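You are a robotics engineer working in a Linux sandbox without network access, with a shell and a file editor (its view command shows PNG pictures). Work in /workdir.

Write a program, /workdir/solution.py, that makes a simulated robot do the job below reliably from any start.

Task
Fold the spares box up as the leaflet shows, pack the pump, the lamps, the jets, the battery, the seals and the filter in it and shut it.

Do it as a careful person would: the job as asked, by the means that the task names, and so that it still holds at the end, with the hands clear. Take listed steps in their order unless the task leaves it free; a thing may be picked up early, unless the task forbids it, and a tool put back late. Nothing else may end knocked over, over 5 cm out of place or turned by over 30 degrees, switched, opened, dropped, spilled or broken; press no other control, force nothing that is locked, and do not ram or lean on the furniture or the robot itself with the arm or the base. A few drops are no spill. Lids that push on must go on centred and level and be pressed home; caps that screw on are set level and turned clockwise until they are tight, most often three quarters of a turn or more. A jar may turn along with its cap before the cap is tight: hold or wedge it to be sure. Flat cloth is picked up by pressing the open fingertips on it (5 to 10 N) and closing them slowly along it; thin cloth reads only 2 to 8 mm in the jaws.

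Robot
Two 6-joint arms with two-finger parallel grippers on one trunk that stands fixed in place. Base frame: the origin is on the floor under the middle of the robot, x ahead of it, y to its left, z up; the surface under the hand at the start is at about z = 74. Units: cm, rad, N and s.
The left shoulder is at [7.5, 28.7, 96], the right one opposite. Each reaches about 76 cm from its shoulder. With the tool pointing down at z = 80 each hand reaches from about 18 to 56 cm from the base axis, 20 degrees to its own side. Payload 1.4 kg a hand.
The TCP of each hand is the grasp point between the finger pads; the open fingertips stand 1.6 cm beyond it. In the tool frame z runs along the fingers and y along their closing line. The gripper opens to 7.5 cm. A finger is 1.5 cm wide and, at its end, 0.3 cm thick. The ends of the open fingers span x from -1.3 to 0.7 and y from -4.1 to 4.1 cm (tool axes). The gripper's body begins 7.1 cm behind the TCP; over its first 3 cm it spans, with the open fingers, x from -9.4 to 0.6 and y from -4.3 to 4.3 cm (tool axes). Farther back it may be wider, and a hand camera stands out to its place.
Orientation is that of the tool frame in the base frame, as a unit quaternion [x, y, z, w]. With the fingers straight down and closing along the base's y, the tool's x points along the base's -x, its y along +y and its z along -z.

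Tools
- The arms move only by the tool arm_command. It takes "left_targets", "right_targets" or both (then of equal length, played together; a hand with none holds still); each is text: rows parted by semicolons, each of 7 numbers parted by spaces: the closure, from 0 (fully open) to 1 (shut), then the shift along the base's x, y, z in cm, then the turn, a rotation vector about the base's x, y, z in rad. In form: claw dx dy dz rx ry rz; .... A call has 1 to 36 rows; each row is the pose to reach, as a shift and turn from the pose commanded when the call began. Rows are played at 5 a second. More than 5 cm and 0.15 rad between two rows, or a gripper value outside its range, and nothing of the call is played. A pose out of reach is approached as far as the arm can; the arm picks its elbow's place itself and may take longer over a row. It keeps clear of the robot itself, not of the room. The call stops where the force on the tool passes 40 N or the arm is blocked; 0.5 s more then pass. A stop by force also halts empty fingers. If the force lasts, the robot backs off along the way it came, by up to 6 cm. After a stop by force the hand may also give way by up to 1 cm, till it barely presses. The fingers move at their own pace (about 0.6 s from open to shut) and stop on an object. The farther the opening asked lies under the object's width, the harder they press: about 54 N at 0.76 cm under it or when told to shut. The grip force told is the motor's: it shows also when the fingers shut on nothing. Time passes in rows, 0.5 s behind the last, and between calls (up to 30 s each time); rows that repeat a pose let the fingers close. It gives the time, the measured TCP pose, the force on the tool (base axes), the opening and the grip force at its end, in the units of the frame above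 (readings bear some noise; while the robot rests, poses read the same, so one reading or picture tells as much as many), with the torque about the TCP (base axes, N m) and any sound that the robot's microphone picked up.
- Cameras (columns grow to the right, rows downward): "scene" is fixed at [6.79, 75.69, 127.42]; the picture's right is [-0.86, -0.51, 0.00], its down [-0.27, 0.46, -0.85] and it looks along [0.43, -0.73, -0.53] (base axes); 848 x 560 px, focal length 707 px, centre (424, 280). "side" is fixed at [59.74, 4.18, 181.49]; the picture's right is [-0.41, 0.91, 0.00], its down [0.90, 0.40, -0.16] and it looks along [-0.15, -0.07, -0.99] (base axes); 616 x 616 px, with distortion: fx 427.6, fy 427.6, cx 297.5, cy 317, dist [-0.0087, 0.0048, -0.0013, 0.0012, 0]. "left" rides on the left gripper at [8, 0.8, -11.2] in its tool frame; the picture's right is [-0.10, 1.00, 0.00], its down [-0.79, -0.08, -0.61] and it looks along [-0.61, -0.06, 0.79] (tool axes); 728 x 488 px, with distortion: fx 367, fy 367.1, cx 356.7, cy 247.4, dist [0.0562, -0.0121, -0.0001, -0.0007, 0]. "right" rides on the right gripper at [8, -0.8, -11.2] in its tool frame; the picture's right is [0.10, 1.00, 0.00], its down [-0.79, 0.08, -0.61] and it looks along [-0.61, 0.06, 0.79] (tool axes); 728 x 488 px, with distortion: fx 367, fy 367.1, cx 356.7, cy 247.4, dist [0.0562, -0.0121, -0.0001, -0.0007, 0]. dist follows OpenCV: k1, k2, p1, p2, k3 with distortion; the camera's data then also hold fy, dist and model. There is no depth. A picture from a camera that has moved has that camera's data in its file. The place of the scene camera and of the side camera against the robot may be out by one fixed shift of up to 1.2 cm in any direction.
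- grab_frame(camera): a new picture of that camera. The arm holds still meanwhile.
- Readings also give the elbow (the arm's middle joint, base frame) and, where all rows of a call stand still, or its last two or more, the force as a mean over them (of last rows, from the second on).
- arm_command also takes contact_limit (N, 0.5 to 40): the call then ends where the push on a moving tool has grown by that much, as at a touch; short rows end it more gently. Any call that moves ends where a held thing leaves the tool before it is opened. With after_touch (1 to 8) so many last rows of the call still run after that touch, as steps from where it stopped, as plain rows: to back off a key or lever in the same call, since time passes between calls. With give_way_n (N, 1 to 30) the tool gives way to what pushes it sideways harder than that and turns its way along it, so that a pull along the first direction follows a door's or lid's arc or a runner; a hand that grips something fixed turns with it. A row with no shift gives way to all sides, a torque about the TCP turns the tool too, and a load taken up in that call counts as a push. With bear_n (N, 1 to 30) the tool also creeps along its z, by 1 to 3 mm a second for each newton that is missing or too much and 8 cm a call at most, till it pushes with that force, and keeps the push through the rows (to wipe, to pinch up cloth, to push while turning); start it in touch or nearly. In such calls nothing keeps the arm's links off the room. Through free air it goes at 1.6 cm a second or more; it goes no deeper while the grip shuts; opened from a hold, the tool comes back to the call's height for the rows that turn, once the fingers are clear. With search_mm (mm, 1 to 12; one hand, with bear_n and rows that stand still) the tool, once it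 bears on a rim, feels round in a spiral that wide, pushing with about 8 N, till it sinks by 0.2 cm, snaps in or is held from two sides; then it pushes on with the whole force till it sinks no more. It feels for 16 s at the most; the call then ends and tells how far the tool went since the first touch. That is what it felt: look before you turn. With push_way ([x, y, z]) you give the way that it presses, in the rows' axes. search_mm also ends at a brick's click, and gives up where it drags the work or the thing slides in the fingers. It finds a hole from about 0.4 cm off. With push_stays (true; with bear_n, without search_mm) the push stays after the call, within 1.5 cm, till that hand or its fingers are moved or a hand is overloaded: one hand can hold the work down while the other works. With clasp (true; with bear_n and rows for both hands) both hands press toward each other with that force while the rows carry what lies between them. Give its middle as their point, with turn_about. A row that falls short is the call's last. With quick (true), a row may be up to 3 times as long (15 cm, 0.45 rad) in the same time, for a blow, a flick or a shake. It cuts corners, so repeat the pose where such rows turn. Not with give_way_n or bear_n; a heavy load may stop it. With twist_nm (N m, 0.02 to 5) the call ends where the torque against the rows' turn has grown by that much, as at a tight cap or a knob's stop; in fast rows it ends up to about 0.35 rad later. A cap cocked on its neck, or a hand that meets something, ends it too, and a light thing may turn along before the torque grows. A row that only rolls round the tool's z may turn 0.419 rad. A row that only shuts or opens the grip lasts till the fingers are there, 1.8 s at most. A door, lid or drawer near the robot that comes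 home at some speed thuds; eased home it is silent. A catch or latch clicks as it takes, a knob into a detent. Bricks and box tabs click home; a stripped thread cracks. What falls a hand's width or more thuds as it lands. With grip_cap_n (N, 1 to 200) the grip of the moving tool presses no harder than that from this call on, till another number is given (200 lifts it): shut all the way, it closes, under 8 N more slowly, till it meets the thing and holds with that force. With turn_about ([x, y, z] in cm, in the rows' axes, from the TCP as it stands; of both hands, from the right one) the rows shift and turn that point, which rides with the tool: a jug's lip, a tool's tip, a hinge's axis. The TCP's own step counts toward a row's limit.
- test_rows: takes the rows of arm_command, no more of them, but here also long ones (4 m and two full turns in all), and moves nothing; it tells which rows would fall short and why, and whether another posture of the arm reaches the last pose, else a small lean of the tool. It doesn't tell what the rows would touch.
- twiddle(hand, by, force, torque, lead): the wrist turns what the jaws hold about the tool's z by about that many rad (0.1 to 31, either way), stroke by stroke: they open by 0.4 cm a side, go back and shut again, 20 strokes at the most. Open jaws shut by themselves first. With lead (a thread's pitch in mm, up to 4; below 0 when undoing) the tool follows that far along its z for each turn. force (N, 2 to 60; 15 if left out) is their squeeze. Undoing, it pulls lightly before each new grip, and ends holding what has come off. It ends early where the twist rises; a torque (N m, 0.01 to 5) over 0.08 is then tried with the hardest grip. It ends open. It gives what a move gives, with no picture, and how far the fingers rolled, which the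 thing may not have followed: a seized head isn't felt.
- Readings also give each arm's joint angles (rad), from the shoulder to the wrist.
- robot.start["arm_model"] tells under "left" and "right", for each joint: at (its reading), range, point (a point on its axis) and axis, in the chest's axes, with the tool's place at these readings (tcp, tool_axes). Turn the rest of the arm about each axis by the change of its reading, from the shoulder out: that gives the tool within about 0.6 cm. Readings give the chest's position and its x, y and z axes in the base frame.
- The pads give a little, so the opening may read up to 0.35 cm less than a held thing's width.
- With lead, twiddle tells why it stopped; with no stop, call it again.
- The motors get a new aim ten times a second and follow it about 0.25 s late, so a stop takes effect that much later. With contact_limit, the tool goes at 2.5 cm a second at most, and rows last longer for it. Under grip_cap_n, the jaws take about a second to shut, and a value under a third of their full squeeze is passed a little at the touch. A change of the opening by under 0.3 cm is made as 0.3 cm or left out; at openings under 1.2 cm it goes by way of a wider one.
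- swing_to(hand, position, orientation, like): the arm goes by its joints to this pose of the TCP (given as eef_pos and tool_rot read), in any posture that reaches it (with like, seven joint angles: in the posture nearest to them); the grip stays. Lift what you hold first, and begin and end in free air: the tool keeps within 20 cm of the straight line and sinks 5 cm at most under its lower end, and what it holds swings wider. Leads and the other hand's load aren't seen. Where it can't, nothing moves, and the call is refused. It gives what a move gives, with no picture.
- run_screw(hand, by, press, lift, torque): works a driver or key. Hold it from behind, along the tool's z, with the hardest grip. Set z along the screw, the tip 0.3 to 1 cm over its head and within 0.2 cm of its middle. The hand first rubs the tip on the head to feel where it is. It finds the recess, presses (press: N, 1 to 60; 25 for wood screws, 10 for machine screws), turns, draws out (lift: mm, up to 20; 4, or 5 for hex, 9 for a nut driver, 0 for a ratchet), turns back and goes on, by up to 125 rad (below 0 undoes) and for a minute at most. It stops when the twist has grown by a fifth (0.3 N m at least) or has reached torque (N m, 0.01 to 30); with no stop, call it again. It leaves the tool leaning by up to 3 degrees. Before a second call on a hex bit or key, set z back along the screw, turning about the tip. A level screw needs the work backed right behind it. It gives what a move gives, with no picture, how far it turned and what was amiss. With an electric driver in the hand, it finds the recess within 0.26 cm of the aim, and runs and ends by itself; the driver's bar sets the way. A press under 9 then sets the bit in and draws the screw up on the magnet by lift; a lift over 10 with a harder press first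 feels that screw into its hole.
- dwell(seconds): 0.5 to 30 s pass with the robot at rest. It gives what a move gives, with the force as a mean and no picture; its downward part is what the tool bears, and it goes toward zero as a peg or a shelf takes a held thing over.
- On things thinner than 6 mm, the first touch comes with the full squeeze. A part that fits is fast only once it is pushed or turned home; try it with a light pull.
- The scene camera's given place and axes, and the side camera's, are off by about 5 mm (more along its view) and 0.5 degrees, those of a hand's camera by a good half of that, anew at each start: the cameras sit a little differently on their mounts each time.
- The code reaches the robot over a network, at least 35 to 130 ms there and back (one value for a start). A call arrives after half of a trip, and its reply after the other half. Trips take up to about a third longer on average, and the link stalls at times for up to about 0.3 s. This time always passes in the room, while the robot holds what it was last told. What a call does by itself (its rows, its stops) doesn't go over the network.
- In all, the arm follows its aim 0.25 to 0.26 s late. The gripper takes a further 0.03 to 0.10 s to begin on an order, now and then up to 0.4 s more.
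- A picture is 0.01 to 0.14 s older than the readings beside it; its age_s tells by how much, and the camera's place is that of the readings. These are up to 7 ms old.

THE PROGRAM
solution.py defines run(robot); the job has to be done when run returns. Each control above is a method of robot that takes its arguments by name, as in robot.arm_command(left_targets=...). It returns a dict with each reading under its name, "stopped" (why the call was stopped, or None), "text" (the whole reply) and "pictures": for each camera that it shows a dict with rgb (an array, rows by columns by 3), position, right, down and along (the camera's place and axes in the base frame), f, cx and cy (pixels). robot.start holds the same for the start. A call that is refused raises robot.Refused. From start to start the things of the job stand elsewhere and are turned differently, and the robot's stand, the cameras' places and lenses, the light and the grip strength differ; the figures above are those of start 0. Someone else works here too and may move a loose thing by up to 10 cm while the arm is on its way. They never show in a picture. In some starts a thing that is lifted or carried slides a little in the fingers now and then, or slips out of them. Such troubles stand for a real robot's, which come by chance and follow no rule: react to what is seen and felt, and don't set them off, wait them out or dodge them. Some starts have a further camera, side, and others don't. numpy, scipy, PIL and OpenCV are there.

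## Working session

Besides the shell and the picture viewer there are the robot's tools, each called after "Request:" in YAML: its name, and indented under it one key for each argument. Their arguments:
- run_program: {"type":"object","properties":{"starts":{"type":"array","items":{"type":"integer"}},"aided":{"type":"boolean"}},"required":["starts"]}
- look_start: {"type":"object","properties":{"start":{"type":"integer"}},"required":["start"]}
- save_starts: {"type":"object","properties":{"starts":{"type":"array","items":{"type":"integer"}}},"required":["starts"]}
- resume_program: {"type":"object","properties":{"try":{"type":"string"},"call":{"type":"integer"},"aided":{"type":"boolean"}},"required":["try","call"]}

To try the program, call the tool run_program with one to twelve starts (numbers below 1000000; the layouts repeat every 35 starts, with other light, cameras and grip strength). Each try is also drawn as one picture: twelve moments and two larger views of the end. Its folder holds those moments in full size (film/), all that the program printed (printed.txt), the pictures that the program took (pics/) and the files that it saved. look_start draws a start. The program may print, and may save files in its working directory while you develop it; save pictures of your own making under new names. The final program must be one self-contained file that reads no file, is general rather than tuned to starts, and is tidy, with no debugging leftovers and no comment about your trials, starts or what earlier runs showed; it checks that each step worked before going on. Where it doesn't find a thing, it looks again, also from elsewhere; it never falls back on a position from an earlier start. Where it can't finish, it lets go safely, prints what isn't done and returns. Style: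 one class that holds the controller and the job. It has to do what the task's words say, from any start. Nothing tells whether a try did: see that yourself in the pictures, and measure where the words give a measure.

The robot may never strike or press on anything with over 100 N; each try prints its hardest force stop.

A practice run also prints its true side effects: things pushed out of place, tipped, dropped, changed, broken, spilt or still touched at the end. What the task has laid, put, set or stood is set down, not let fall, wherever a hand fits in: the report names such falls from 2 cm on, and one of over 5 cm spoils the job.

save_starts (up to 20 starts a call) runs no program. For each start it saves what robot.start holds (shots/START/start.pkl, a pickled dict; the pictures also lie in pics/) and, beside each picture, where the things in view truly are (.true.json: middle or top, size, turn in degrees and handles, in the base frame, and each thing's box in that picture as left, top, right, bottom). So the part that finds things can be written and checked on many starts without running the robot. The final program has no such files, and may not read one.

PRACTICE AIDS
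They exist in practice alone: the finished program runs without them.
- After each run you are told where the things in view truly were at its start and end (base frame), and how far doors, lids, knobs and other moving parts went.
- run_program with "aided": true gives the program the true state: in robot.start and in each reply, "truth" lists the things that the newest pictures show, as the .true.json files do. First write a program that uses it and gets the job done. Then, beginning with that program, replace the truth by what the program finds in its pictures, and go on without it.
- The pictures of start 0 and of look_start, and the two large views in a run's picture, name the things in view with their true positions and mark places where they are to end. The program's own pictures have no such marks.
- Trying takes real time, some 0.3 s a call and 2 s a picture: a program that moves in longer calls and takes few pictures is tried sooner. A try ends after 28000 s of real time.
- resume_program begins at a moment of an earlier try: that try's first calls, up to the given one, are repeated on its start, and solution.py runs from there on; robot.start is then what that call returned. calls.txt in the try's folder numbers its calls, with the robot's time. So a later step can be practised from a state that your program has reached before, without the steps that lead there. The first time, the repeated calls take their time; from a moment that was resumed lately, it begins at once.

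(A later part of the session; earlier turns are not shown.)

View /workdir/runs/134_start148/film.png

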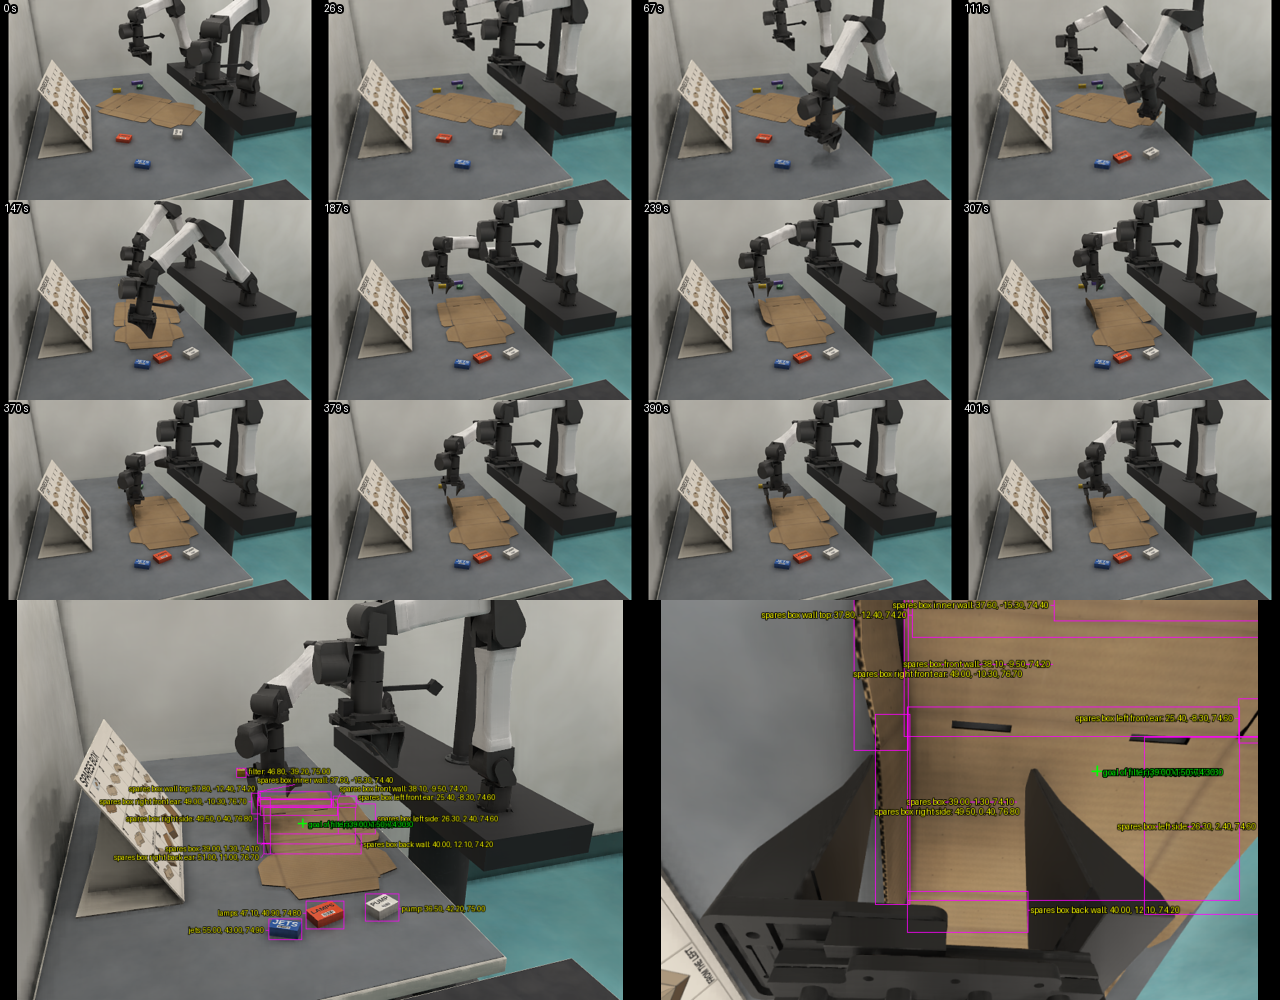

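```bash
cd /workdir && cat src/c_see.py | sed -n 1,407p
```

```text
    # ---------------------------------------------------------------- pictures

    def camera_pose(self, picture):
        return self.mirrored(pose(picture["position"], rotation_of([picture["right"], picture["down"], picture["along"]])))

    def view(self, camera, picture=None):
        """A new picture, with the camera's true pose and a mask of what the robot doesn't hide."""
        if picture is None:
            picture = self.robot.grab_frame(camera=self.limb(camera))["pictures"][self.limb(camera)]
        smooth = gaussian_filter(np.asarray(picture["rgb"], np.float32), (0.7, 0.7, 0))
        view = {"camera": camera, "rgb": smooth, "fx": picture["f"], "fy": self.mirror * picture.get("fy", picture["f"]),
                "cx": picture["cx"], "cy": picture["cy"], "dist": picture.get("dist", np.zeros(5)) * np.array([1, 1, self.mirror, 1, 1]),
                "warm": smooth[..., 0] - smooth[..., 2], "light": smooth.mean(2),
                "tint": np.log((smooth[..., 0] + 6) / (smooth[..., 2] + 6)), "told": self.camera_pose(picture)}
        if camera in HANDS:
            view["joints"] = self.solve(camera, view["told"] @ inverse(self.mount[camera]), self.joints(camera))[0]
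        self.place(view)
        view["clear"] = self.unhidden(view)
        return view

    def place(self, view):
        camera = view["camera"]
        if camera in HANDS:
            view["pose"] = self.real(camera, view["joints"]) @ self.mount[camera] @ self.lens_error[camera]
        else:
            view["pose"] = view["told"] @ self.lens_error[camera]

    def unhidden(self, view):
        lumps = [cuboid((-6, 16.6), (-41, 41), (84, 92))]
        for hand in HANDS:
            own = hand == view["camera"]
            joints = view["joints"] if own else self.joints(hand)
            parts = gripper_parts(self.width(hand))
            lumps += [apply(self.real(hand, joints), part) for part in (parts[:-1] if own else parts)]
            _, points, axes = self.forward(hand, joints)
            links = [*points[:5], points[4] + 6 * axes[4] * self.chain[hand]["sense"] * self.mirror]
            ball = cuboid((-3, 3), (-3, 3), (-3, 3))
            lumps += [np.vstack([a + ball, b + ball]) for a, b in zip(links, links[1:]) if not own]
        hidden = np.zeros(view["light"].shape, np.uint8)
        for lump in lumps:
            points = (lump[:, None, None] + np.linspace(0, 1, 5)[:, None] * (lump[None] - lump[:, None])[:, :, None])
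            points = points.reshape(-1, 3)
            points = points[apply(inverse(view["pose"]), points)[:, 2] > 1.0]
            if len(points) > 2:
                pixels = np.clip(project(view, points), -3000, 3000).astype(np.int32)
                cv2.fillConvexPoly(hidden, cv2.convexHull(pixels), 1)
        hidden = cv2.dilate(hidden, np.ones((11, 11) if view["camera"] in HANDS else (5, 5)))
        return (hidden == 0).astype(np.float32)

    def lens_shift(self, view):
        """How far a hand camera sits from its given place, by the outline of the open fingers."""
        hand, half = view["camera"], self.width(view["camera"]) / 2
        z = np.linspace(-3.5, 1.0, 10)
        thick = np.array([1.77, 1.57, 1.35, 1.15, 0.94, 0.76, 0.67, 0.58, 0.47, 0.39])
        deep = np.array([4.08, 3.68, 3.35, 3.03, 2.71, 2.44, 2.16, 1.76, 1.41, 0.9])
        lines = np.array([np.stack(np.broadcast_arrays(x, s * (half + y), z), 1)
                          for s in (1, -1) for x, y in ((0.6, thick), (-deep, 0))])
        level = np.log(view["light"] + 10)

        def seen(shift):
            return project({**view, "pose": self.mount[hand] @ pose(shift)}, lines)

        shift = np.zeros(3)
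        for reach in (20, 10, 4):
            pixels = seen(shift)
            normals = np.gradient(pixels, axis=1)[..., ::-1] * (1, -1)
            normals *= np.sign(normals * (pixels - pixels[[1, 0, 3, 2]]))[..., :1] / np.linalg.norm(normals, axis=2)[..., None]
            offsets = np.arange(-reach - 2, reach + 2.1, 0.5)
            values = sample(level, (pixels[:, :, None] + offsets[:, None] * normals[:, :, None]).reshape(40, -1, 2))
            found, height = peak(values[:, 4:] - values[:, :-4], offsets[2:-2])
            shift = least_squares(
                lambda x: np.r_[(((seen(x) - pixels) * normals).sum(2).ravel() - found)[height > 0.1] * 4 / reach, x / 0.4],
                shift, loss="soft_l1").x
        return shift

    # ---------------------------------------------------------------- the box in pictures

    def covered(self, frames, eye, points, margin):
        """For each point: whether card lies before it, and whether its ray meets card at all."""
        before, met = np.zeros(len(points), bool), np.zeros(len(points), bool)
        for name, frame in frames.items():
            back = inverse(frame)
            start, ends = apply(back, eye), apply(back, points)
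            rise = ends[:, 2] - start[2]
            share = (CARD / 2 - start[2]) / np.where(abs(rise) < 1e-9, 1e-9, rise)
            hit = within(PANELS[name][3], start + share[:, None] * (ends - start), margin) & (share > 0)
            met |= hit
            before |= hit & ((1 - share) * np.linalg.norm(ends - start, axis=1) > 0.25)
        return before, met

    def outline(self, view, box, folds, panels=None):
        """The edges of the box, or of some of its panels, that this view should show."""
        frames = panel_frames(box, folds)
        stack = np.array(list(frames.values()))[EDGES[:, 0].astype(int)]
        eye = view["pose"][:3, 3]
        middle = np.einsum("nij,nj->ni", stack[:, :3], np.c_[EDGES[:, 1:3], np.tile((CARD / 2, 1), (len(EDGES), 1))])
        outward = np.einsum("nij,nj->ni", stack[:, :3, :2], EDGES[:, 3:5])
        rays = (eye - middle) / np.linalg.norm(eye - middle, axis=1)[:, None]
        facing = (rays * stack[:, :3, 2]).sum(1)
        crease = EDGES[:, 5].astype(int)
        bend = np.where(crease >= 0, np.array([folds[name] for name in CREASES])[crease], 0.0)
        lit = (crease == -1) & ((rays * outward).sum(1) > 0) & (outward[:, 2] > 0.5)
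        points = middle + (np.sign(facing) * np.where(lit, -0.5, 1) * CARD / 2)[:, None] * stack[:, :3, 2]
        points -= (np.sign(facing) * CARD / 2 * np.tan(np.radians(np.clip(bend, 0, 100) / 2)))[:, None] * outward
        pixels = project(view, points)
        along = project(view, points + 0.05 * np.cross(outward, stack[:, :3, 2])) - pixels
        normals = np.c_[along[:, 1], -along[:, 0]] / (np.linalg.norm(along, axis=1)[:, None] + 1e-9)
        normals *= np.sign((normals * (project(view, points + 0.05 * outward) - pixels)).sum(1))[:, None]
        keep = (abs(facing) > 0.13) & ((crease < 0) | (bend > 35)) & (sample(view["clear"], pixels) > 0.99)
        keep &= (apply(inverse(view["pose"]), points)[:, 2] > 3) & (True if panels is None else panels[EDGES[:, 0].astype(int)])
        keep[keep] = ~self.covered(frames, eye, (points + lit[:, None] * 0.25 * outward)[keep], 0.1)[0]
        sideways = outward - (outward * rays).sum(1)[:, None] * rays
        beside = points + 0.55 * sideways / np.linalg.norm(sideways, axis=1)[:, None]
        free = crease == -2
        free[keep] |= ~self.covered(frames, eye, beside[keep], 0.0)[1]
        keep &= ~(free & (crease >= 0) & (facing > 0))
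        return {"panel": EDGES[keep, 0].astype(int), "local": np.einsum("nji,nj->ni", stack[keep, :3, :3], points[keep] - stack[keep, :3, 3]),
                "pixels": pixels[keep], "normals": normals[keep], "free": free[keep], "cut": crease[keep] < 0,
                "slot": crease[keep] == -2}

    def edge_strength(self, view, edges, reach):
        """How much each place along the edges' normals looks like the end of a card face."""
        offsets = np.arange(-reach - 3, reach + 3.1, 0.5)
        line = edges["pixels"][:, None] + offsets[:, None] * edges["normals"][:, None]
        warm, light, tint, clear = (sample(view[key], line) for key in ("warm", "light", "tint", "clear"))
        inner, outer = slice(4, -8), slice(8, -4)
        drop = (warm[:, inner] - warm[:, outer]) / (np.maximum(warm[:, :-12], 0) + 15)
        change = (light[:, inner] - light[:, outer]) / (light[:, :-12] + 15)
        shade = np.where(edges["cut"][:, None], np.maximum(change, -0.7 * change), abs(change))
        strength = np.where(edges["free"][:, None], drop, 2 * shade)
        strength *= (tint[:, :-12] > 0.22) & (clear[:, :-12] > 0.99) & (clear[:, 12:] > 0.99)
        return strength, offsets[6:-6]

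    def fit_box(self, views, box, folds, box_spread, fold_spread, view_spread, reaches, panels=None):
        """Fit the box's pose, its creases and the views' poses to the edges in the pictures.

        The spreads tell how far each may be off. Returns the box, the folds, the information
        matrix of all unknowns and the share of the expected edges that were found."""
        size = 6 + len(CREASES)
        spread = np.r_[box_spread, np.radians([fold_spread.get(name, 1.0) for name in CREASES]),
                       np.concatenate([view_spread(view) for view in views])]
        total, folds = np.zeros(len(spread)), dict(folds)
        for reach in reaches:
            found = []
            for view in views:
                edges = self.outline(view, box, folds, panels)
                near = reach if view["camera"] in HANDS else max(2, round(reach / 3))
                strength, offsets = self.edge_strength(view, edges, near)
                offset, height = peak(np.minimum(strength, 0.6 + 0.1 * strength) * (1 - 0.3 * (offsets / near) ** 2), offsets)
                edges["targets"] = edges["pixels"] + offset[:, None] * edges["normals"]
                edges["trust"] = np.where(edges["free"], 1.0 * (height > 0.2), 0.35 * (height > 0.13))
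                edges["trust"] *= ~edges["slot"] | (reach <= 5)
                edges["scale"] = max(0.6, near / 5)
                found.append(edges)
            for _ in range(3):
                frames = panel_frames(box, folds)
                stack = np.array(list(frames.values()))
                pivots = np.array([apply(frames[name], (*PANELS[name][1], CARD / 2)) for name in CREASES])
                axes = np.array([frames[name][:3, :2] @ PANELS[name][2] for name in CREASES])
                normal, pull, hits, expected = np.diag(spread ** -2.0), total / spread ** 2, [], []
                for k, (view, edges) in enumerate(zip(views, found)):
                    frame = stack[edges["panel"]]
                    points = np.einsum("nij,nj->ni", frame[:, :3, :3], edges["local"]) + frame[:, :3, 3]
                    pixels = project(view, points)
                    miss = ((pixels - edges["targets"]) * edges["normals"]).sum(1)
                    grade = np.stack([((project(view, points + 0.01 * axis) - pixels) * edges["normals"]).sum(1) / 0.01
                                      for axis in np.eye(3)], 1)
                    slope = np.zeros((len(points), len(spread)))
                    slope[:, :6] = np.c_[grade, np.cross(points - box[:3, 3], grade)]
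                    slope[:, 6:size] = (np.cross(axes, points[:, None] - pivots) * grade[:, None]).sum(2) * CARRIES[edges["panel"]]
                    slope[:, size + 6 * k:size + 6 * k + 6] = -np.c_[grade, np.cross(points - self.pivot(view), grade)]
                    weight = edges["trust"] / (1 + (miss / edges["scale"]) ** 2) / (2.5 * edges["scale"]) ** 2
                    normal += slope.T @ (slope * weight[:, None])
                    pull += slope.T @ (weight * miss)
                    hits.append((edges["free"] & (edges["trust"] > 0) & (abs(miss) < 1.5)).sum())
                    expected.append(edges["free"].sum())
                step = -np.linalg.solve(normal, pull)
                total += step
                box = about(box[:3, 3], step[:6]) @ box
                folds = {name: folds[name] + np.degrees(step[6 + k]) for k, name in enumerate(CREASES)}
                for k, view in enumerate(views):
                    view["pose"] = about(self.pivot(view), step[size + 6 * k:size + 6 * k + 6]) @ view["pose"]
        return {"box": box, "folds": folds, "information": normal, "hits": sum(hits), "share": sum(hits) / (sum(expected) + 1),
                "first share": (hits[0] + 5) / (expected[0] + 5)}

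    def pivot(self, view):
        """The point about which a view's pose is least sure to turn: a hand's TCP, or the camera."""
        if view["camera"] in HANDS:
            return (view["pose"] @ inverse(self.mount[view["camera"]]))[:3, 3]
        return view["pose"][:3, 3]

    # ---------------------------------------------------------------- finding the blank, calibration

    def top_view(self, view, key, grid):
        pixels = project(view, grid)
        seen = (sample(view["clear"], pixels) > 0.99) & (apply(inverse(view["pose"]), grid)[..., 2] > 1)
        return sample(view[key], pixels), seen

    def find_box(self, views, yaws, folds):
        """The box's rough pose: its shape, as each camera would see it, is slid and turned over the card-coloured places."""
        cell = 0.75
        grid = table_grid(np.arange(-15, 105, cell), np.arange(-75, 75, cell), TABLE + CARD)
        span = np.arange(-49, 50) * cell
        votes = []
        for view in views:
            tint, seen = self.top_view(view, "tint", grid)
            votes.append((seen * np.clip((tint - 0.27) / 0.12, -1, 1) * (tint < 0.95)).astype(np.float32))
        flat = max(map(abs, folds.values())) < 5
        best = (-np.inf, None)
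        for yaw in yaws:
            frames = panel_frames(pose(self.box[:3, 3], rot("z", yaw)), folds)
            points = table_grid(span, span, CARD).reshape(-1, 3) + self.box[:3, 3]
            scores = 0
            for view, vote in [(views[0], sum(votes))] if flat else zip(views, votes):
                shape = self.covered(frames, view["pose"][:3, 3], points, 0.2)[1].reshape(99, 99).astype(np.float32)
                scores = scores + cv2.matchTemplate(vote, shape, cv2.TM_CCORR)
            i, j = np.unravel_index(scores.argmax(), scores.shape)
            if scores[i, j] > best[0]:
                best = (scores[i, j], pose(grid[i + 49, j + 49] - (0, 0, CARD), rot("z", yaw)))
        return best[1] if best[0] * cell ** 2 > 250 else None

    def scan_folds(self, views, box, folds, name):
        """The angles of a crease, and of the creases that go with it, that agree best with the pictures."""
        coarse = np.arange(0, 97, 6.0)
        options = {"front": [{"front": a, "top": b, "inner": b} for a in coarse for b in coarse],
                   "back": [{"back": a, "lid": b} for a in coarse for b in coarse]}
        fine = np.arange(30, 98.0) if name == "lid" else np.arange(-15 if name[0].endswith("ear") else 0, 124, 3.0)
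        options = options.get(name, [{name: angle} for angle in fine])
        moved = CARRIES[:, CREASES.index(name)]
        scores = np.array([-0.02 * sum(abs(angle - folds[key]) for key, angle in option.items()) for option in options])

        def parts(option, wanted):
            return {key: frame for (key, frame), taken in zip(panel_frames(box, {**folds, **option}).items(), wanted) if taken}

        for view in views:
            eye = view["pose"][:3, 3]
            crease = apply(parts({}, moved)[name], (*PANELS[name][1], 0))
            span = np.linspace(-24, 24, 61)
            points = table_grid(span, span, 0).reshape(-1, 3) @ view["pose"][:3, :3].T + crease
            tint, seen = self.top_view(view, "tint", points)
            seen &= ~self.covered(parts({}, ~moved), eye, points, 0.3)[1]
            points, votes = points[seen], 0.3 * np.clip((tint[seen] - 0.27) / 0.12, -1, 1)
            scores += [votes[self.covered(parts(option, moved), eye, points, 0.0)[1]].sum() for option in options]
        for k in np.argsort(-scores)[:45]:
            for view in views:
                edges = self.outline(view, box, {**folds, **options[k]}, moved)
                strength, _ = self.edge_strength(view, edges, 4 if view["camera"] in HANDS else 1)
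                scores[k] += 100 + (np.clip(strength.max(1, initial=0), 0, 0.45) - 0.17).sum()
        return options[scores.argmax()]

    def track(self, views, held=()):
        """Fit the box to new views; the creases that are being worked may stand at any angle."""
        def doubt(view):
            return np.repeat((0.3, 0.01) if view["camera"] in HANDS else (0.03, 0.0004), 3)

        def adopt(state):
            for view, frame in zip(views, state["poses"]):
                view["pose"] = frame
            return state

        def fit(state, reaches, loose, panels):
            spread = {name: 6.0 if name in loose else 0.02 if name in (*self.locked, *held) else 3.0 for name in CREASES}
            adopt(state)
            result = self.fit_box(views, state["box"], state["folds"], (1.5, 1.5, 0.02, 0.001, 0.001, 0.08), spread, doubt, reaches, panels)
            return {**result, "poses": [view["pose"] for view in views]}

        def better(*results):
            return adopt(max(results, key=lambda result: result["hits"]))

        sure = ~CARRIES[:, [CREASES.index(name) for name in self.working]].any(1)
        expected = {"box": self.box, "folds": self.folds, "poses": [view["pose"] for view in views]}
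        rough = fit(expected, (45, 30, 18, 10, 5), (), sure)
        for guess in [{}] + [guess for name in self.working for guess in GUESSES.get(name, ())]:
            if rough["share"] < 0.55:
                state = adopt({**expected, "folds": {**self.folds, **guess}})
                state["box"] = self.find_box(views, heading(self.box) + np.arange(-48, 49, 4), state["folds"])
                rough = adopt(rough) if state["box"] is None else better(rough, fit(state, (30, 18, 10, 5), (), sure))
        loose = {}
        for name in self.working:
            loose.update(self.scan_folds(views, rough["box"], {**rough["folds"], **loose}, name))
        rough["folds"].update(loose)
        fine = fit(rough, (18, 10, 5, 3) if loose.keys() & {"top", "lid"} else (10, 5, 3), loose, None)
        return fine if fine["first share"] > 0.8 else better(fine, fit(rough, (30, 18, 10, 5, 3), loose, None))

    def note_box(self, box):
        """Take over a new pose of the box; the cartons in it have gone along."""
        for carton in self.cartons.values():
            if self.in_box(carton["pose"]):
                carton["pose"] = box @ inverse(self.box) @ carton["pose"]
        self.box = box

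    def look(self, hand, held=()):
        """Measure the box, its creases other than the held ones, and where this hand truly is beside it."""
        self.take_stock(hand)
        for attempt, needed in enumerate((0.5, 0.48, 0.45, 0.35)):
            self.drift[hand] = np.eye(4)
            views = [self.view(camera) for camera in (hand, *self.fixed[:attempt + 1])]
            told = views[0]["pose"]
            fit = self.track(views, held)
            if fit["share"] > needed and fit["first share"] > needed - 0.15 and fit["hits"] > 40:
                self.note_box(pose((*fit["box"][:2, 3], TABLE), rot("z", heading(fit["box"]))))
                self.folds, self.drift[hand], self.watcher = fit["folds"], views[0]["pose"] @ inverse(told), hand
                return views
            if attempt == 1:
                self.move(hand, self.above(hand, self.aim(hand), 8))
            elif attempt == 2:
                self.travel(hand, self.overlook(hand), self.closure[hand])
            self.rest(1)
        raise Unfinished("the box can't be made out")

    def overlook(self, hand, height=25):
        """A pose from which a hand's camera sees the box."""
        way = 1 if hand == "right" else -1
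        return pose((np.clip(self.box[0, 3] - 2, 34, 40), -14 * way + 6, TABLE + height), rot("z", 55 * way) @ DOWN)

    def locate_view(self, view):
        """A view's pose against the flat blank, with its information matrix, or None."""
        for search in (False, True):
            box = self.find_box([view], heading(self.box) + np.arange(-12, 13, 3), self.folds) if search else self.box
            if box is not None:
                moved = dict(view)
                fit = self.fit_box([moved], box, self.folds, np.full(6, 1e-5), dict.fromkeys(CREASES, 0.01),
                                   lambda _: np.repeat((1.5, 0.06), 3), (60, 45, 30, 20, 12, 7, 4, 3, 3))
                if fit["share"] > 0.6 and fit["hits"] > 50:
                    return {**moved, "in box": inverse(box) @ moved["pose"], "information": fit["information"][-6:, -6:]}
        return None

    def calibrate(self, sightings):
        """Find the arms' and the fixed cameras' errors, and the blank's pose, from views of the blank."""
        spread = np.r_[5, 5, 0.2, np.tile(np.repeat((0.03, 0.05, 0.02, 1.5), 3), 2),
                       np.tile([0.9, 0.9, 0.9, 0.008, 0.008, 0.008], len(self.fixed))]
        first = self.box
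        for hand in HANDS:
            self.drift[hand] = np.eye(4)
        roots = []
        for view in sightings:
            play = np.r_[np.full(3, 0.12), np.full(3, 0.004)] if view["camera"] in HANDS else np.full(6, 1e-4)
            roots.append(np.linalg.cholesky(np.linalg.inv(np.linalg.inv(view["information"]) + np.diag(play ** 2))).T)

        def residuals(x):
            self.box = about(first[:3, 3], np.r_[x[:2], 0, 0, 0, x[2]]) @ first
            for k, hand in enumerate(HANDS):
                self.arm_error[hand] = x[3 + 12 * k:15 + 12 * k]
            for k, camera in enumerate(self.fixed):
                self.lens_error[camera] = about(np.zeros(3), x[27 + 6 * k:33 + 6 * k])
            result = [x / spread]
            for view, root in zip(sightings, roots):
                self.place(view)
                measured = {**view, "pose": self.box @ view["in box"]}
                result.append(root @ np.r_[self.pivot(measured) - self.pivot(view), gap(measured["pose"], view["pose"])[3:]])
            return np.concatenate(result)

        rough = least_squares(residuals, np.zeros(len(spread)), x_scale=spread, max_nfev=8)
        best = least_squares(residuals, rough.x, x_scale=spread, loss="soft_l1", f_scale=2.0, max_nfev=12)
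        return residuals(best.x)[len(spread):].reshape(-1, 6)

    def survey_poses(self, hand):
        """Poses of many kinds from which a hand's camera sees the blank and the table beside it."""
        way = 1 if hand == "right" else -1
        middle = np.clip(apply(self.box, (-3, 5, 0)), (34, -5, TABLE), (39, 5, TABLE))
        stances = [(0, -8, 18, 0, 0), (0, -8, 12, 40, 0), (2, -2, 9, 90, 0), (8, -5, 9, 80, 25), (-3, -3, 9, 50, 25),
                   (-2, -5, 9, 0, 0), (0, -18, 9, 90, 0), (12, -26, 14, 50, 25), (2, -38, 16, 55, 0)]
        poses = [pose(middle + (x, way * y, z), rot("z", way * turn) @ rot("y", -lean) @ DOWN) for x, y, z, turn, lean in stances]
        return [target for target in poses if self.reaches(hand, target)]

    def find_blank(self):
        self.move_both({hand: [0, self.home(hand)] for hand in HANDS})
        for hand in (None, *HANDS):
            if hand:
                self.move(hand, self.overlook(hand))
            box = self.find_box([self.view(camera) for camera in (*HANDS, *self.fixed)], np.arange(0, 360, 4), self.folds)
            if hand:
                self.park(hand)
            if box is not None:
                self.box = box
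                return
        raise Unfinished("the blank isn't to be seen")

    def survey(self):
        """Find the blank, the table and the cartons, and set the arms and cameras right by the blank."""
        self.find_blank()
        if abs(heading(self.box)) > 90:
            self.swap_sides()
        for _ in range(3):
            views = [self.view(camera) for camera in (*self.fixed, *HANDS)]
            first = self.locate_view(views[0])
            for hand in HANDS:
                for target in self.survey_poses(hand):
                    self.move(hand, target)
                    views.append(self.view(hand))
                self.park(hand)
                shifts = [self.lens_shift(view) for view in views if view["camera"] == hand]
                self.lens_error[hand] = pose(np.median(shifts, 0))
            last = self.locate_view(self.view("scene"))
            if first and last and np.linalg.norm(apply(last["in box"] @ inverse(first["in box"]), (0, 0, 0))) < 1.0:
                sightings = [sighting for sighting in map(self.locate_view, views) if sighting]
                if all(sum(sighting["camera"] == hand for sighting in sightings) >= 4 for hand in HANDS):
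                    break
            self.find_blank()
        else:
            raise Unfinished("the blank can't be measured")
        self.calibrate(sightings)
        for view in views:
            self.place(view)
        self.table = self.find_table(views)
        self.note_cartons(views)
```

```bash
cd /workdir && R=runs/134_start148; ls $R; ls $R/pics | grep png | sort -n | tail -60 | tr '\n' ' '; echo; sed -n 120,270p $R/calls.txt | cut -c1-170
```

```text
calls.txt
film
film.png
pics
printed.txt
solution.py
105_right.png 106_scene.png 119_right.png 120_scene.png 123_right.png 124_scene.png 134_right.png 135_scene.png 138_right.png 139_scene.png 150_right.png 151_scene.png 153_right.png 154_scene.png 155_side.png 158_right.png 159_scene.png 160_side.png 163_right.png 164_scene.png 178_right.png 179_scene.png 190_right.png 191_scene.png 203_right.png 204_scene.png 212_right.png 213_scene.png 221_right.png 222_scene.png 227_right.png 228_scene.png 237_right.png 238_scene.png 247_right.png 248_scene.png 254_right.png 255_scene.png 257_right.png 258_scene.png 260_right.png 261_scene.png 262_side.png 265_right.png 266_scene.png 267_side.png 270_right.png 271_scene.png 272_side.png 276_right.png 277_scene.png 279_right.png 280_scene.png 281_side.png 284_right.png 285_scene.png 286_side.png 289_right.png 290_scene.png 291_side.png 
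120 167.7 s grab_frame
121 170.6 s arm_command
122 172.6 s arm_command
123 174.1 s arm_command
124 175.3 s arm_command
125 176.5 s dwell
126 178.4 s arm_command
127 179.6 s dwell
128 183.2 s arm_command
129 184.8 s dwell
130 184.8 s grab_frame
131 184.9 s grab_frame
132 187.0 s dwell
133 187.1 s grab_frame
134 187.2 s grab_frame
135 187.3 s grab_frame
136 189.7 s arm_command
137 191.3 s dwell
138 191.3 s grab_frame
139 191.4 s grab_frame
140 191.5 s grab_frame
141 193.5 s arm_command
142 195.1 s dwell
143 195.1 s grab_frame
144 195.2 s grab_frame
145 196.8 s arm_command
146 197.6 s arm_command
147 198.4 s arm_command
148 199.2 s arm_command
149 201.2 s arm_command
150 202.6 s arm_command
151 204.1 s arm_command
152 205.2 s dwell
153 209.4 s arm_command
154 212.4 s dwell
155 216.1 s arm_command
156 217.6 s dwell
157 217.7 s grab_frame
158 217.8 s grab_frame
159 219.2 s arm_command
160 221.5 s arm_command
161 222.9 s arm_command
162 224.3 s arm_command
163 225.5 s dwell
164 230.2 s arm_command
165 233.3 s dwell
166 236.8 s arm_command
167 238.4 s dwell
168 238.5 s grab_frame
169 238.6 s grab_frame
170 241.8 s arm_command
171 243.3 s arm_command
172 245.8 s arm_command
173 248.7 s arm_command
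174 249.9 s dwell
175 251.8 s arm_command
176 253.0 s dwell
177 255.9 s arm_command
178 258.9 s dwell
179 262.6 s arm_command
180 262.6 s grab_frame
181 262.7 s grab_frame
182 265.9 s arm_command
183 266.6 s arm_command
184 271.2 s arm_command
185 278.8 s dwell
186 282.6 s arm_command
187 284.8 s arm_command
188 284.9 s grab_frame
189 284.9 s grab_frame
190 287.2 s arm_command
191 288.6 s arm_command
192 293.0 s arm_command
193 300.5 s dwell
194 304.3 s arm_command
195 306.5 s arm_command
196 306.6 s grab_frame
197 306.7 s grab_frame
198 309.2 s arm_command
199 310.6 s arm_command
200 311.6 s arm_command
201 313.9 s arm_command
202 314.0 s grab_frame
203 314.1 s grab_frame
204 316.4 s arm_command
205 317.8 s arm_command
206 321.8 s arm_command
207 329.3 s dwell
208 333.3 s arm_command
209 336.1 s arm_command
210 337.6 s dwell
211 337.7 s grab_frame
212 337.8 s grab_frame
213 340.0 s arm_command
214 341.4 s arm_command
215 345.6 s arm_command
216 353.1 s dwell
217 356.9 s arm_command
218 359.9 s arm_command
219 361.5 s dwell
220 361.5 s grab_frame
221 361.6 s grab_frame
222 364.5 s arm_command
223 365.8 s arm_command
224 366.8 s arm_command
225 369.1 s arm_command
226 369.8 s arm_command
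227 369.9 s grab_frame
228 370.0 s grab_frame
229 373.4 s arm_command
230 373.4 s grab_frame
231 373.5 s grab_frame
232 375.7 s dwell
233 375.7 s grab_frame
234 375.8 s grab_frame
235 375.9 s grab_frame
236 377.7 s arm_command
237 379.3 s dwell
238 379.3 s grab_frame
239 379.4 s grab_frame
240 379.5 s grab_frame
241 381.3 s arm_command
242 382.8 s dwell
243 382.9 s grab_frame
244 383.0 s grab_frame
245 383.1 s grab_frame
246 385.6 s dwell
247 386.5 s arm_command
248 387.2 s arm_command
249 387.3 s grab_frame
250 387.4 s grab_frame
251 389.6 s dwell
252 389.7 s grab_frame
253 389.8 s grab_frame
254 389.9 s grab_frame
255 391.6 s arm_command
256 393.2 s dwell
257 393.2 s grab_frame
258 393.4 s grab_frame
259 393.5 s grab_frame
260 395.2 s arm_command
261 396.7 s dwell
262 396.8 s grab_frame
263 396.9 s grab_frame
264 397.1 s grab_frame
265 399.7 s dwell
266 400.5 s arm_command
```

```bash
cd /workdir && sed -n 1,330p src/e_fold.py
```

```text
    # ---------------------------------------------------------------- placing and holding the box

    def hinge(self, name, along, **folds):
        """A crease's frame: x leads out over the flat panel, y along the crease, z off the parent."""
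        parent, point, axis, _ = PANELS[name]
        axis, up = np.array([*axis, 0.0]), np.array([0, 0, 1.0])
        origin = np.array([*point, CARD / 2]) + along * abs(axis)
        return panel_frames(self.box, {**self.folds, **folds})[parent] @ pose(origin, np.c_[np.cross(up, axis), -axis, up])

    def edge(self, name, hinge, along):
        """Where a flap's free edge is in a crease's frame."""
        _, point, axis, outline = PANELS[name]
        outward = np.array([-axis[1], axis[0]])
        length = ((np.array(outline) - point) @ outward).max()
        place = (*(point + length * outward + along * np.abs(axis)), CARD / 2)
        return apply(inverse(hinge) @ panel_frames(self.box, self.folds)[name], place)

    def station(self, work):
        """Where the box is to stand for a piece of work: within reach, and with the place of work on the table."""
        inset, nearest, farthest, turn = STATIONS[work]
        return pose((np.clip(self.table[0] + inset, nearest, farthest), 0, TABLE), rot("z", turn))

    def shift_box(self, goal):
        """Take the box to goal by what it offers so far: its front wall, a side, or the ends of the blank."""
        if self.folds["front"] > 80 and "front" not in self.working:
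            self.carry(["front"], 0, goal)
        elif max(self.folds["side", 1], self.folds["side", -1]) > 65:
            self.carry([("side", side) for side in (-1, 1) if self.folds["side", side] > 65], -2, goal)
        else:
            self.slide(goal)

    def bring(self, work):
        for _ in range(8):
            goal = self.station(work)
            if (abs(gap(self.box, goal)[[0, 1, 5]]) < (1.8, 3.0, 0.11)).all():
                return
            self.shift_box(goal)
        raise Unfinished("the box doesn't get to where it can be worked on")

    def end_grips(self, hand, boxes):
        """Poses, for each pose of the blank, in which shut fingertips stand on the table at one of its ends."""
        def grip(box, place, lean):
            return box @ pose((*place, 0), rot("y", -lean) @ DOWN, TIP + (np.clip(lean / 10, -0.7, 0.6), 0, 0.1))

        def fits(box, place, lean):
            return all(self.reaches(hand, shifted(grip(box, place, lean), box[:3, 1] * np.sign(place[1]) * out)) for out in (0, 2))

        places = [(x, 33.5) for x in (0, -3.5, 3.5, -7, 7)] + [(11.8, 27.95), (-11.8, 27.95)]
        for place in places if hand == "left" else [(x, -19.45) for x in (0, -1.5, 1.5, -3, 3, -8.4, 8.4)]:
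            leans = [next((lean for lean in (10, 20, 0, 30, -12, 39, -22, 46, -32) if fits(box, place, lean)), None)
                     for box in (boxes[0], boxes[-1])]
            if None not in leans and min(apply(box, (*place, 0))[0] for box in boxes) > self.table[0] + 2:
                return [grip(box, place, lean) for box, lean in zip(boxes, np.linspace(*leans, len(boxes)))]
        raise Unfinished(f"the {hand} hand can't reach the end of the blank")

    def slide(self, goal):
        """Clasp the flat blank by its two ends and slide it to goal."""
        for _ in range(4):
            first = self.box
            for hand, way in (("left", 1), ("right", -1)):
                self.travel(hand, self.above(hand, shifted(self.end_grips(hand, [self.box])[0], way * 1.5 * self.box[:3, 1]), 5), 0.97)
            self.look("right")
            if np.linalg.norm(gap(self.box, first) * (1, 1, 1, 0, 0, 30)) < 2:
                break
        count = 8 + int(np.linalg.norm(gap(goal, self.box) * (1, 1, 1, 0, 0, 30)))
        boxes = [blend(self.box, goal, share) for share in np.linspace(0, 1, count)]
        ends, down, along, away = {hand: self.end_grips(hand, boxes) for hand in HANDS}, {}, {}, {}
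        for hand, way in (("left", 1), ("right", -1)):
            grips = ends[hand]
            outside = shifted(grips[0], way * 1.5 * self.box[:3, 1])
            drag = apply(grips[-1], TIP) - apply(grips[0], TIP)
            drag *= min(2.0, 4.5 / (np.linalg.norm(drag) + 1e-6))
            down[hand] = [self.above(hand, outside, 1.5), shifted(outside, (0, 0, -0.2))]
            along[hand] = [(shifted(grip, (0, 0, -0.2)), (0, 0, -5) + 6 * unit(apply(other, TIP) - apply(grip, TIP)) + drag * (k > 0))
                           for k, (grip, other) in enumerate(zip(grips, ends[OTHER[hand]]))]
        self.move_both(down, step=1.5)
        self.move_both({hand: path[:1] for hand, path in along.items()}, step=1.0)
        self.move_both({hand: path[1:] for hand, path in along.items()})
        for _ in range(3):
            short = {hand: goal[:3, :3].T @ (apply(along[hand][-1][0], TIP) - apply(self.real(hand), TIP)) for hand in HANDS}
            short = {hand: goal[:3, :3] @ (short[hand][0], (short["left"][1] + short["right"][1]) / 2, 0) for hand in HANDS}
            if max(map(np.linalg.norm, short.values())) > 0.7:
                self.move_both({hand: [(along[hand][-1][0], self.push[hand][:3] + np.clip(1.5 * short[hand], -3, 3))] for hand in HANDS}, step=1)
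        for hand, way in (("left", 1), ("right", -1)):
            clear = shifted(self.real(hand), way * 0.8 * goal[:3, 1] + (0, 0, 0.5))
            away[hand] = [clear, self.above(hand, clear, 8)]
        self.move_both(away, step=2)
        self.box = goal
        self.park("left")
        self.travel("right", self.overlook("right", 12), 0)
        self.look("right")

    def gripping(self, hinge, grip, angle, reach):
        """The pose of a hand that pinches a flap from its free edge, the fingertips so far from the crease."""
        return hinge @ pose((0, 0, 0), rot("y", 90 - angle)) @ pose((0, 0, reach), grip, TIP)

    def wall_grip(self, names, along, moves):
        """A pose from which the right hand can pinch one of these standing walls and follow the box's moves."""
        for lean in LEANS:
            for name in names:
                for flip in (1, -1):
                    hinge = self.hinge(name, along) @ pose((-0.35 * (name == "front"), 0, 0))
                    grip = self.gripping(hinge, across(flip, lean), 90, 2.3)
                    if all(self.reaches("right", move @ grip) for move in moves):
                        return grip
        raise Unfinished("the right hand can't reach a wall")

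    def pinch(self, hand, grip):
        """Come down astride a wall and shut the fingers on it; tells whether they hold it."""
        self.travel(hand, self.above(hand, grip, 4.5), 0.25, grip)
        self.move(hand, 1, grip_cap_n=200)
        return 0.08 < self.width(hand) < 1.4

    def release(self, hand, grip):
        self.move(hand, grip, 0.35, grip, grip, grip, self.above(hand, grip, 7))

    def carry(self, names, along, goal):
        """Slide the box to goal by one of its walls."""
        def plan():
            return self.wall_grip(names, along, [blend(self.box, goal, share) @ inverse(self.box) for share in (0, 0.5, 1)]),

        grip, = self.prepare("right", None, plan)
        if self.pinch("right", grip):
            grip = goal @ inverse(self.box) @ grip
            self.note_box(goal)
            self.move("right", grip, step=2)
            self.settle("right", grip, 0.5, (1, 1, 0))
        self.release("right", self.aim("right"))
        self.look("right")

    def prepare(self, hand, work, plan, hold=None):
        """Have the box at its station, held if need be, and a hand over the first pose of a plan made on a fresh look."""
        for attempt in range(6):
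            if work:
                self.bring(work)
            if hold:
                hold()
            else:
                self.park(OTHER[hand])
            result = plan()
            over = self.above(hand, result[0], 7)
            if self.watcher == hand and np.linalg.norm(gap(self.aim(hand), over) * np.repeat((1, 10 * (attempt < 2)), 3)) < 6.5:
                return result
            self.travel(hand, over, min(self.closure[hand], 0.3))
            self.look(hand)
        raise Unfinished("the box doesn't stay in its place")

    def pin(self, hand, spot, force):
        """Pin the box to the table with shut fingers; spot is their pose and force their push, in the box frame."""
        for _ in range(4):
            miss = abs(apply(inverse(self.box) @ self.real(hand), TIP) - apply(spot, TIP))
            if (miss < (2, 1.2, 0.8)).all() and self.push[hand].any():
                return
            if (miss > (2, 0.5, 0.6)).any():
                self.park(OTHER[hand])
                self.travel(hand, self.above(hand, self.box @ spot, 4), 0.97)
                self.look(hand)
                self.travel(hand, self.above(hand, self.box @ spot, 1.2), 0.97)
                self.settle(hand, self.above(hand, self.box @ spot, 1.2))
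            self.move(hand, self.box @ shifted(spot, (0, 0, -0.3)), (self.box @ spot, self.box[:3, :3] @ force), step=1.2)
        raise Unfinished("the box can't be held")

    def hold_flat(self, x, y, force):
        """Hold the blank down with the left hand at a place that lies on the table."""
        place = (max(x, self.table[0] + 4 - self.box[0, 3]), y, CARD)
        turn = self.bearing("left", apply(self.box, place)) - heading(self.box)
        self.pin("left", pose(place, rot("z", turn) @ rot("y", -25) @ DOWN, TIP + (0.6, 0, 0.1)), (0, 0, -force))

    def hold_wall(self, force=14):
        """Hold the box down by its front wall with the right hand, which leans out of the way."""
        self.pin("right", pose((0, -7.7, 5.62), rot("x", 45) @ DOWN, TIP + (0, -0.3, 0.1)), (0, 2, -force))

    def grip_wall(self):
        """Pinch the front wall with the right hand and press it down, so that the box can neither slide nor tip."""
        for _ in range(3):
            if self.closure["right"] == 1 and self.width("right") > 0.5 and self.push["right"].any():
                return
            grip, = self.prepare("right", None, lambda: (self.wall_grip(["front"], 0, [np.eye(4)]),))
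            if self.pinch("right", grip):
                self.move("right", (self.real("right"), (0, 0, -12)), step=1.5)
        raise Unfinished("the box can't be held")

    # ---------------------------------------------------------------- the sides, the wings and the ears

    def straddle(self, hinge, grip, roll, width, press=0.0, lift=0.0):
        """The pose and push of a hand whose inner fingertip stands on a flap's parent, right by the crease."""
        inward = np.array([0, -np.sign(grip[0, 1]) * width / 2, 0])
        target = hinge @ pose((-0.3, 0, CARD / 2), rot("y", -roll) @ grip, TIP + inward)
        arm, down = target[:3, :3] @ inward, -hinge[:3, 2]
        return target, np.r_[(press - lift) * down, np.cross(arm, (press + lift) * down)]

    def farthest(self, hand, stance, first, last, lean_cost):
        """The grip across a crease with which a hand's stance gets farthest from first toward last, and how far."""
        def fits(grip, angle, rise=0):
            return self.reaches(hand, shifted(stance(grip, angle), (0, 0, rise)))

        best = (-np.inf, None, None)
        for lean in LEANS:
            for grip in (across(1, lean), across(-1, lean)):
                if last - lean_cost * lean > best[0] and fits(grip, first) and fits(grip, first, 3):
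                    angles = np.arange(last, max(first, best[0] + lean_cost * lean), -2)
                    angle = next((angle for angle in angles if fits(grip, angle) and fits(grip, (first + angle) / 2)), None)
                    best = best if angle is None else (angle - lean_cost * lean, grip, angle)
        if best[1] is None:
            raise Unfinished(f"the {hand} hand can't reach the crease")
        return stance(best[1], first), *best[1:]

    def land(self, hand, stance, width, height):
        """Set the fingertips down on the work from a little above it."""
        self.travel(hand, shifted(stance[0], (0, 0, height)), 1 - width / OPENING)
        self.settle(hand, shifted(stance[0], (0, 0, height)), axes=(1, 1, 0))
        aimed = shifted(stance[0], (apply(self.aim(hand), TIP) - apply(stance[0], TIP)) * (1, 1, 0))
        self.move(hand, shifted(aimed, (0, 0, -0.5)), (aimed, stance[1] / 2), step=1.2)
        felt = np.clip((apply(aimed, TIP) - apply(self.real(hand), TIP))[2], -0.8, 0.3)
        self.drift[hand] = shifted(self.drift[hand], (0, 0, felt))
        self.move(hand, (aimed, stance[1]), step=1.2)

    def pry(self, hand, name, along, work, attempt):
        """Raise a low flap: squeeze it between its crease and its free edge, and roll the hand."""
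        def plan():
            hinge = self.hinge(name, along)
            edge = self.edge(name, hinge, along)
            return *self.farthest(hand, lambda grip, roll: self.straddle(hinge, grip, roll, edge[0])[0], -3.3, 46, 0.6), hinge, edge

        _, grip, roll, hinge, edge = self.prepare(hand, work, plan)
        # A flat flap is lifted by friction alone, so each new attempt squeezes and stands a little differently.
        squeeze, foot = ((14, 0), (17, -0.1), (15, 0.2), (19, -0.3))[attempt % 4]
        if self.folds[name] > 8:
            squeeze, foot = 14 if self.folds[name] < 25 else 30, 0
        # At the table's brink the outer fingertip may not dip, or it catches on the table instead of the flap.
        brink = -1 < apply(hinge, edge)[0] - self.table[0] < 2.2
        dip, lift = (-1.5, 0) if brink and attempt % 3 != 1 else (-3.3, -6)
        at, wide = partial(self.straddle, hinge @ pose((foot, 0, 0)), grip), min(edge[0] + 2.2, np.hypot(*edge[::2]) + 1.2) - foot
        self.land(hand, at(dip, wide, 18, lift), wide, 2 + edge[2])
        self.move(hand, 1, at(dip, edge[0] - foot, 18, lift), step=1, grip_cap_n=squeeze)
        self.rest(0.6)
        span = self.width(hand)
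        path = [at(0, span, 22), at(5, span, 25, 3), at(roll, span, 23, 3)]
        if span < edge[0] - 1.2:
            # The squeeze has folded the flap up between the fingers, or they have slipped off it.
            self.move(hand, at(0, 0.3, 12), step=1, grip_cap_n=30)
            self.rest(0.6)
            span, roll = self.width(hand), min(roll, 16 if name == "flap" else 34)
            path = [at(roll, span, 8)]
        if span > 0.08 and not self.move(hand, *path, step=1):
            self.rest(2.5)
        self.move(hand, 1 - wide / OPENING, at(roll / 2, wide, 6), at(0, wide)[0], self.above(hand, at(0, wide)[0], 7))
        self.folds[name] += 18
        self.look(hand)

    def bend(self, hand, name, along):
        """Pinch a standing side or wing and swing it far over, so that it springs back upright."""
        def plan():
            hinge = self.hinge(name, along)
            return *self.farthest(hand, lambda grip, angle: self.gripping(hinge, grip, angle, reach), 90, last, 0.05), hinge

        # A side meets more resistance than a wing: its ears jam on the flat walls.
        reach, last, torque = (2.6, 150, 14) if name[0] == "side" else (2.2, 154, 4)
        upright, grip, top, hinge = self.prepare(hand, "near wing's swing" if name == ("wing", -1) else "far " + name[0], plan)
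        arc = [self.gripping(hinge, grip, angle, reach) for angle in np.linspace(90, top, 5)]
        if self.pinch(hand, shifted(upright, hinge[:3, 0] * (reach + 0.9) * np.cos(np.radians(self.folds[name])))):
            self.move(hand, *[(target, np.r_[0, 0, -1, -torque * k * hinge[:3, 1]]) for k, target in enumerate(arc)])
            self.rest(SETTING + 2)
            self.move(hand, *arc[-2::-1])
            self.folds[name] = 86
            self.folds.update({ear: -9 for ear in CREASES if PANELS[ear][0] == name})
        self.release(hand, upright)
        self.look(hand)

    def raise_flap(self, name):
        """Work a side or a wing until it stands upright by itself."""
        hand, along = ("right", -4) if name[0] == "side" else ("left", 22.5)
        work, wanted = ("far " if name[1] > 0 else "near ") + name[0], 85 if name[0] == "side" else 87
        self.working = (name,)
        for attempt in range(16):
            if self.folds[name] < 3 and attempt % 3 == 2:
                # A flap that won't start is tried with the arm in an easier posture.
                self.shift_box(shifted(self.station(work), (-0.7 * name[1], 0, 0)))
            if self.folds[name] < 52:
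                self.pry(hand, name, along - 2.3 * (work == "far side"), work, attempt)
                continue
            self.bend(hand, name, along)
            if self.folds[name] >= wanted:
                return
            wanted -= 1.5
        raise Unfinished(f"a {name[0]} doesn't stay up")

    def ear_grip(self, name, flip, angle):
        """The pose of a hand that pinches an ear from above."""
        end, side = (-1 if name[0] == "front ear" else 1), name[1]
        swing = pose((side * 10.15, end * 7.83, 0), rot("z", end * side * angle))
        return self.box @ swing @ pose((0, end * (4.5 if flip * end < 0 else 3.8), 3.2), rot("z", 90 * flip) @ DOWN, TIP)

    def ear_swing(self, hand, name):
        """The pose astride an ear, and the grip and the angles with which the wrist swings it farthest."""
        middle = apply(panel_frames(self.box, self.folds)[name], (name[1] * 14.2, PANELS[name][3][2][1], CARD / 2))
        swings = []
        for flip in (1, -1):
            for first in self.folds[name] + np.array([0, 12, 24, 36]):
                angles = np.linspace(first, 153, 13)
                grips = [self.ear_grip(name, flip, angle) for angle in angles]
                astride = shifted(grips[0], (middle - apply(grips[0], TIP)) * (1, 1, 0))
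                count = next((k for k, grip in enumerate(grips) if not self.reaches(hand, grip)), 13)
                if count > 1 and self.reaches(hand, astride):
                    swings.append((angles[count - 1] - 0.1 * first, astride, flip, angles[:count]))
        if not swings:
            raise Unfinished(f"the {hand} hand can't reach a {name[0]}")
        return max(swings, key=lambda swing: swing[0])[1:]

    def fold_ear(self, name):
        """Pinch an ear, swing it far into the box and let it spring back square."""
        hand, work, hold = "left", "back ear", self.hold_wall
        if name[0] == "front ear":
            hand, work, hold = "right", "far side", lambda: self.hold_flat(0, 18, 12)
        self.working, swung = (), False
        for _ in range(5):
            astride, flip, angles = self.prepare(hand, work, lambda: self.ear_swing(hand, name), hold)
            arc = [self.ear_grip(name, flip, angle) for angle in angles]
            self.working = (name,)
            self.travel(hand, self.above(hand, astride, 4), 0.3, astride)
            self.move(hand, 1, arc[0], 1, grip_cap_n=200)
            if 0.08 < self.width(hand) < 0.7:
                self.move(hand, *arc[1:])
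                self.rest(SETTING)
                self.folds[name], swung = SET * (angles[-1] - 12), True
                arc = [self.ear_grip(name, flip, angle) for angle in np.linspace(max(angles[0], self.folds[name]), angles[-1], 5)]
                self.move(hand, *arc[-2::-1], 0.5, arc[0], arc[0], self.above(hand, arc[0], 7))
            else:
                self.release(hand, arc[0])
```

```bash
cd /workdir && cat tools/montage.py; cat tmp/r1.py | head -60; R=runs/134_start148/pics; python3 - <<'EOF'
import cv2,numpy as np,glob
R='/workdir/runs/134_start148/pics/'
ns=[123,134,138,150,153,158,163,178,190,203,212,221,227,237,247,254]
ims=[]
for n in ns:
    im=cv2.resize(cv2.imread(R+f'{n}_right.png'),None,fx=0.5,fy=0.5,interpolation=cv2.INTER_AREA)
    cv2.putText(im,str(n),(5,20),0,0.7,(0,255,255),2);ims.append(im)
cv2.imwrite('/workdir/tmp/m.png',np.vstack([np.hstack(ims[i:i+4]) for i in range(0,16,4)]))
EOF
```

```text
import sys, cv2, numpy as np
def montage(files, cols, w, out, labels=None):
    ims=[]
    for i,f in enumerate(files):
        im=cv2.imread(f) if isinstance(f,str) else f
        h=int(round(im.shape[0]*w/im.shape[1]))
        im=cv2.resize(im,(w,h),interpolation=cv2.INTER_AREA)
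        lab=labels[i] if labels else (f.split('/')[-1] if isinstance(f,str) else str(i))
        cv2.putText(im,lab,(4,16),cv2.FONT_HERSHEY_SIMPLEX,0.5,(0,255,255),1,cv2.LINE_AA)
        ims.append(im)
    H=max(i.shape[0] for i in ims)
    ims=[np.pad(i,((0,H-i.shape[0]),(0,0),(0,0))) for i in ims]
    while len(ims)%cols: ims.append(np.zeros_like(ims[0]))
    cv2.imwrite(out,np.vstack([np.hstack(ims[r:r+cols]) for r in range(0,len(ims),cols)]))
if __name__=='__main__':
    montage(sys.argv[4:],int(sys.argv[2]),int(sys.argv[3]),sys.argv[1])
import sys;sys.path.insert(0,'/workdir/tools')
from rep import *;from rep import _lineage
P='/workdir/runs/130_start126/pics/'
class Fake:
    class Refused(Exception): pass
    start=pickle.load(open('/workdir/shots/126/start.pkl','rb'))
def pic(n):
    d=json.load(open(P+n+'.json'));d['rgb']=np.array(Image.open(P+n+'.png').convert('RGB'));return d
s=SparesBoxJob(Fake());s.reading=dict(s.reading)
def setj(hand,j):
    a=np.array(s.reading[hand+'_joint angles']);a[JOINTS]=j;s.reading[hand+'_joint angles']=a;s.command[hand]=s.forward(hand,j)[0]
def V(n,width=7.5):
    cam=n.split('_')[1];d=pic(n)
    if cam in HANDS:
        setj(cam,s.posture(cam,s.camera_pose(d)@inverse(s.mount[cam]))[0]);s.reading[cam+'_width']=width
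    return s.view(cam,d)
def home(h): setj(h,s.posture(h,s.home(h))[0]);s.reading[h+'_width']=7.5
for h in HANDS: home(h)
s.box=s.find_box([V(n) for n in ('002_left','003_right','004_scene','005_side')],np.arange(0,360,4),s.folds)
views=[V(n) for n in '006_scene 007_side 008_left 009_right 011_left 013_left 016_left 018_left 020_left 023_left 025_left 028_left 030_left'.split()]
home('left')
views+=[V(n) for n in '034_right 036_right 038_right 041_right 043_right 045_right 048_right 050_right 052_right'.split()]
home('right')
for h in HANDS: s.lens_error[h]=pose(np.median([s.lens_shift(v) for v in views if v['camera']==h],0))
s.calibrate([x for x in map(s.locate_view,views) if x])
for v in views: s.place(v)
s.table=s.find_table(views);print('box',s.box[:2,3],heading(s.box),'table',s.table)
s.locked=[name for name in CREASES if _lineage(name)[-1]!="back" and name[0]!="back ear"]
s.folds.update(dict.fromkeys(s.locked,90.0));s.folds.update({('back ear',1):88,('back ear',-1):88,('wing',1):88,('wing',-1):88,'flap':59,'back':50})
s.box=s.station('lid');s.working=('back',)
f=s.track([V('605_right'),V('606_scene')]);s.box,s.folds=f['box'],f['folds'];s.working=()
print(s.box[:2,3],heading(s.box),f['share'],{k:round(v) for k,v in s.folds.items() if k not in s.locked})
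home('right')
d={k:v for k,v in s.__dict__.items() if k!='robot'};d['reading']={k:v for k,v in s.reading.items() if k!='pictures'}
pickle.dump(d,open('/workdir/tmp/s126.pkl','wb'))
```

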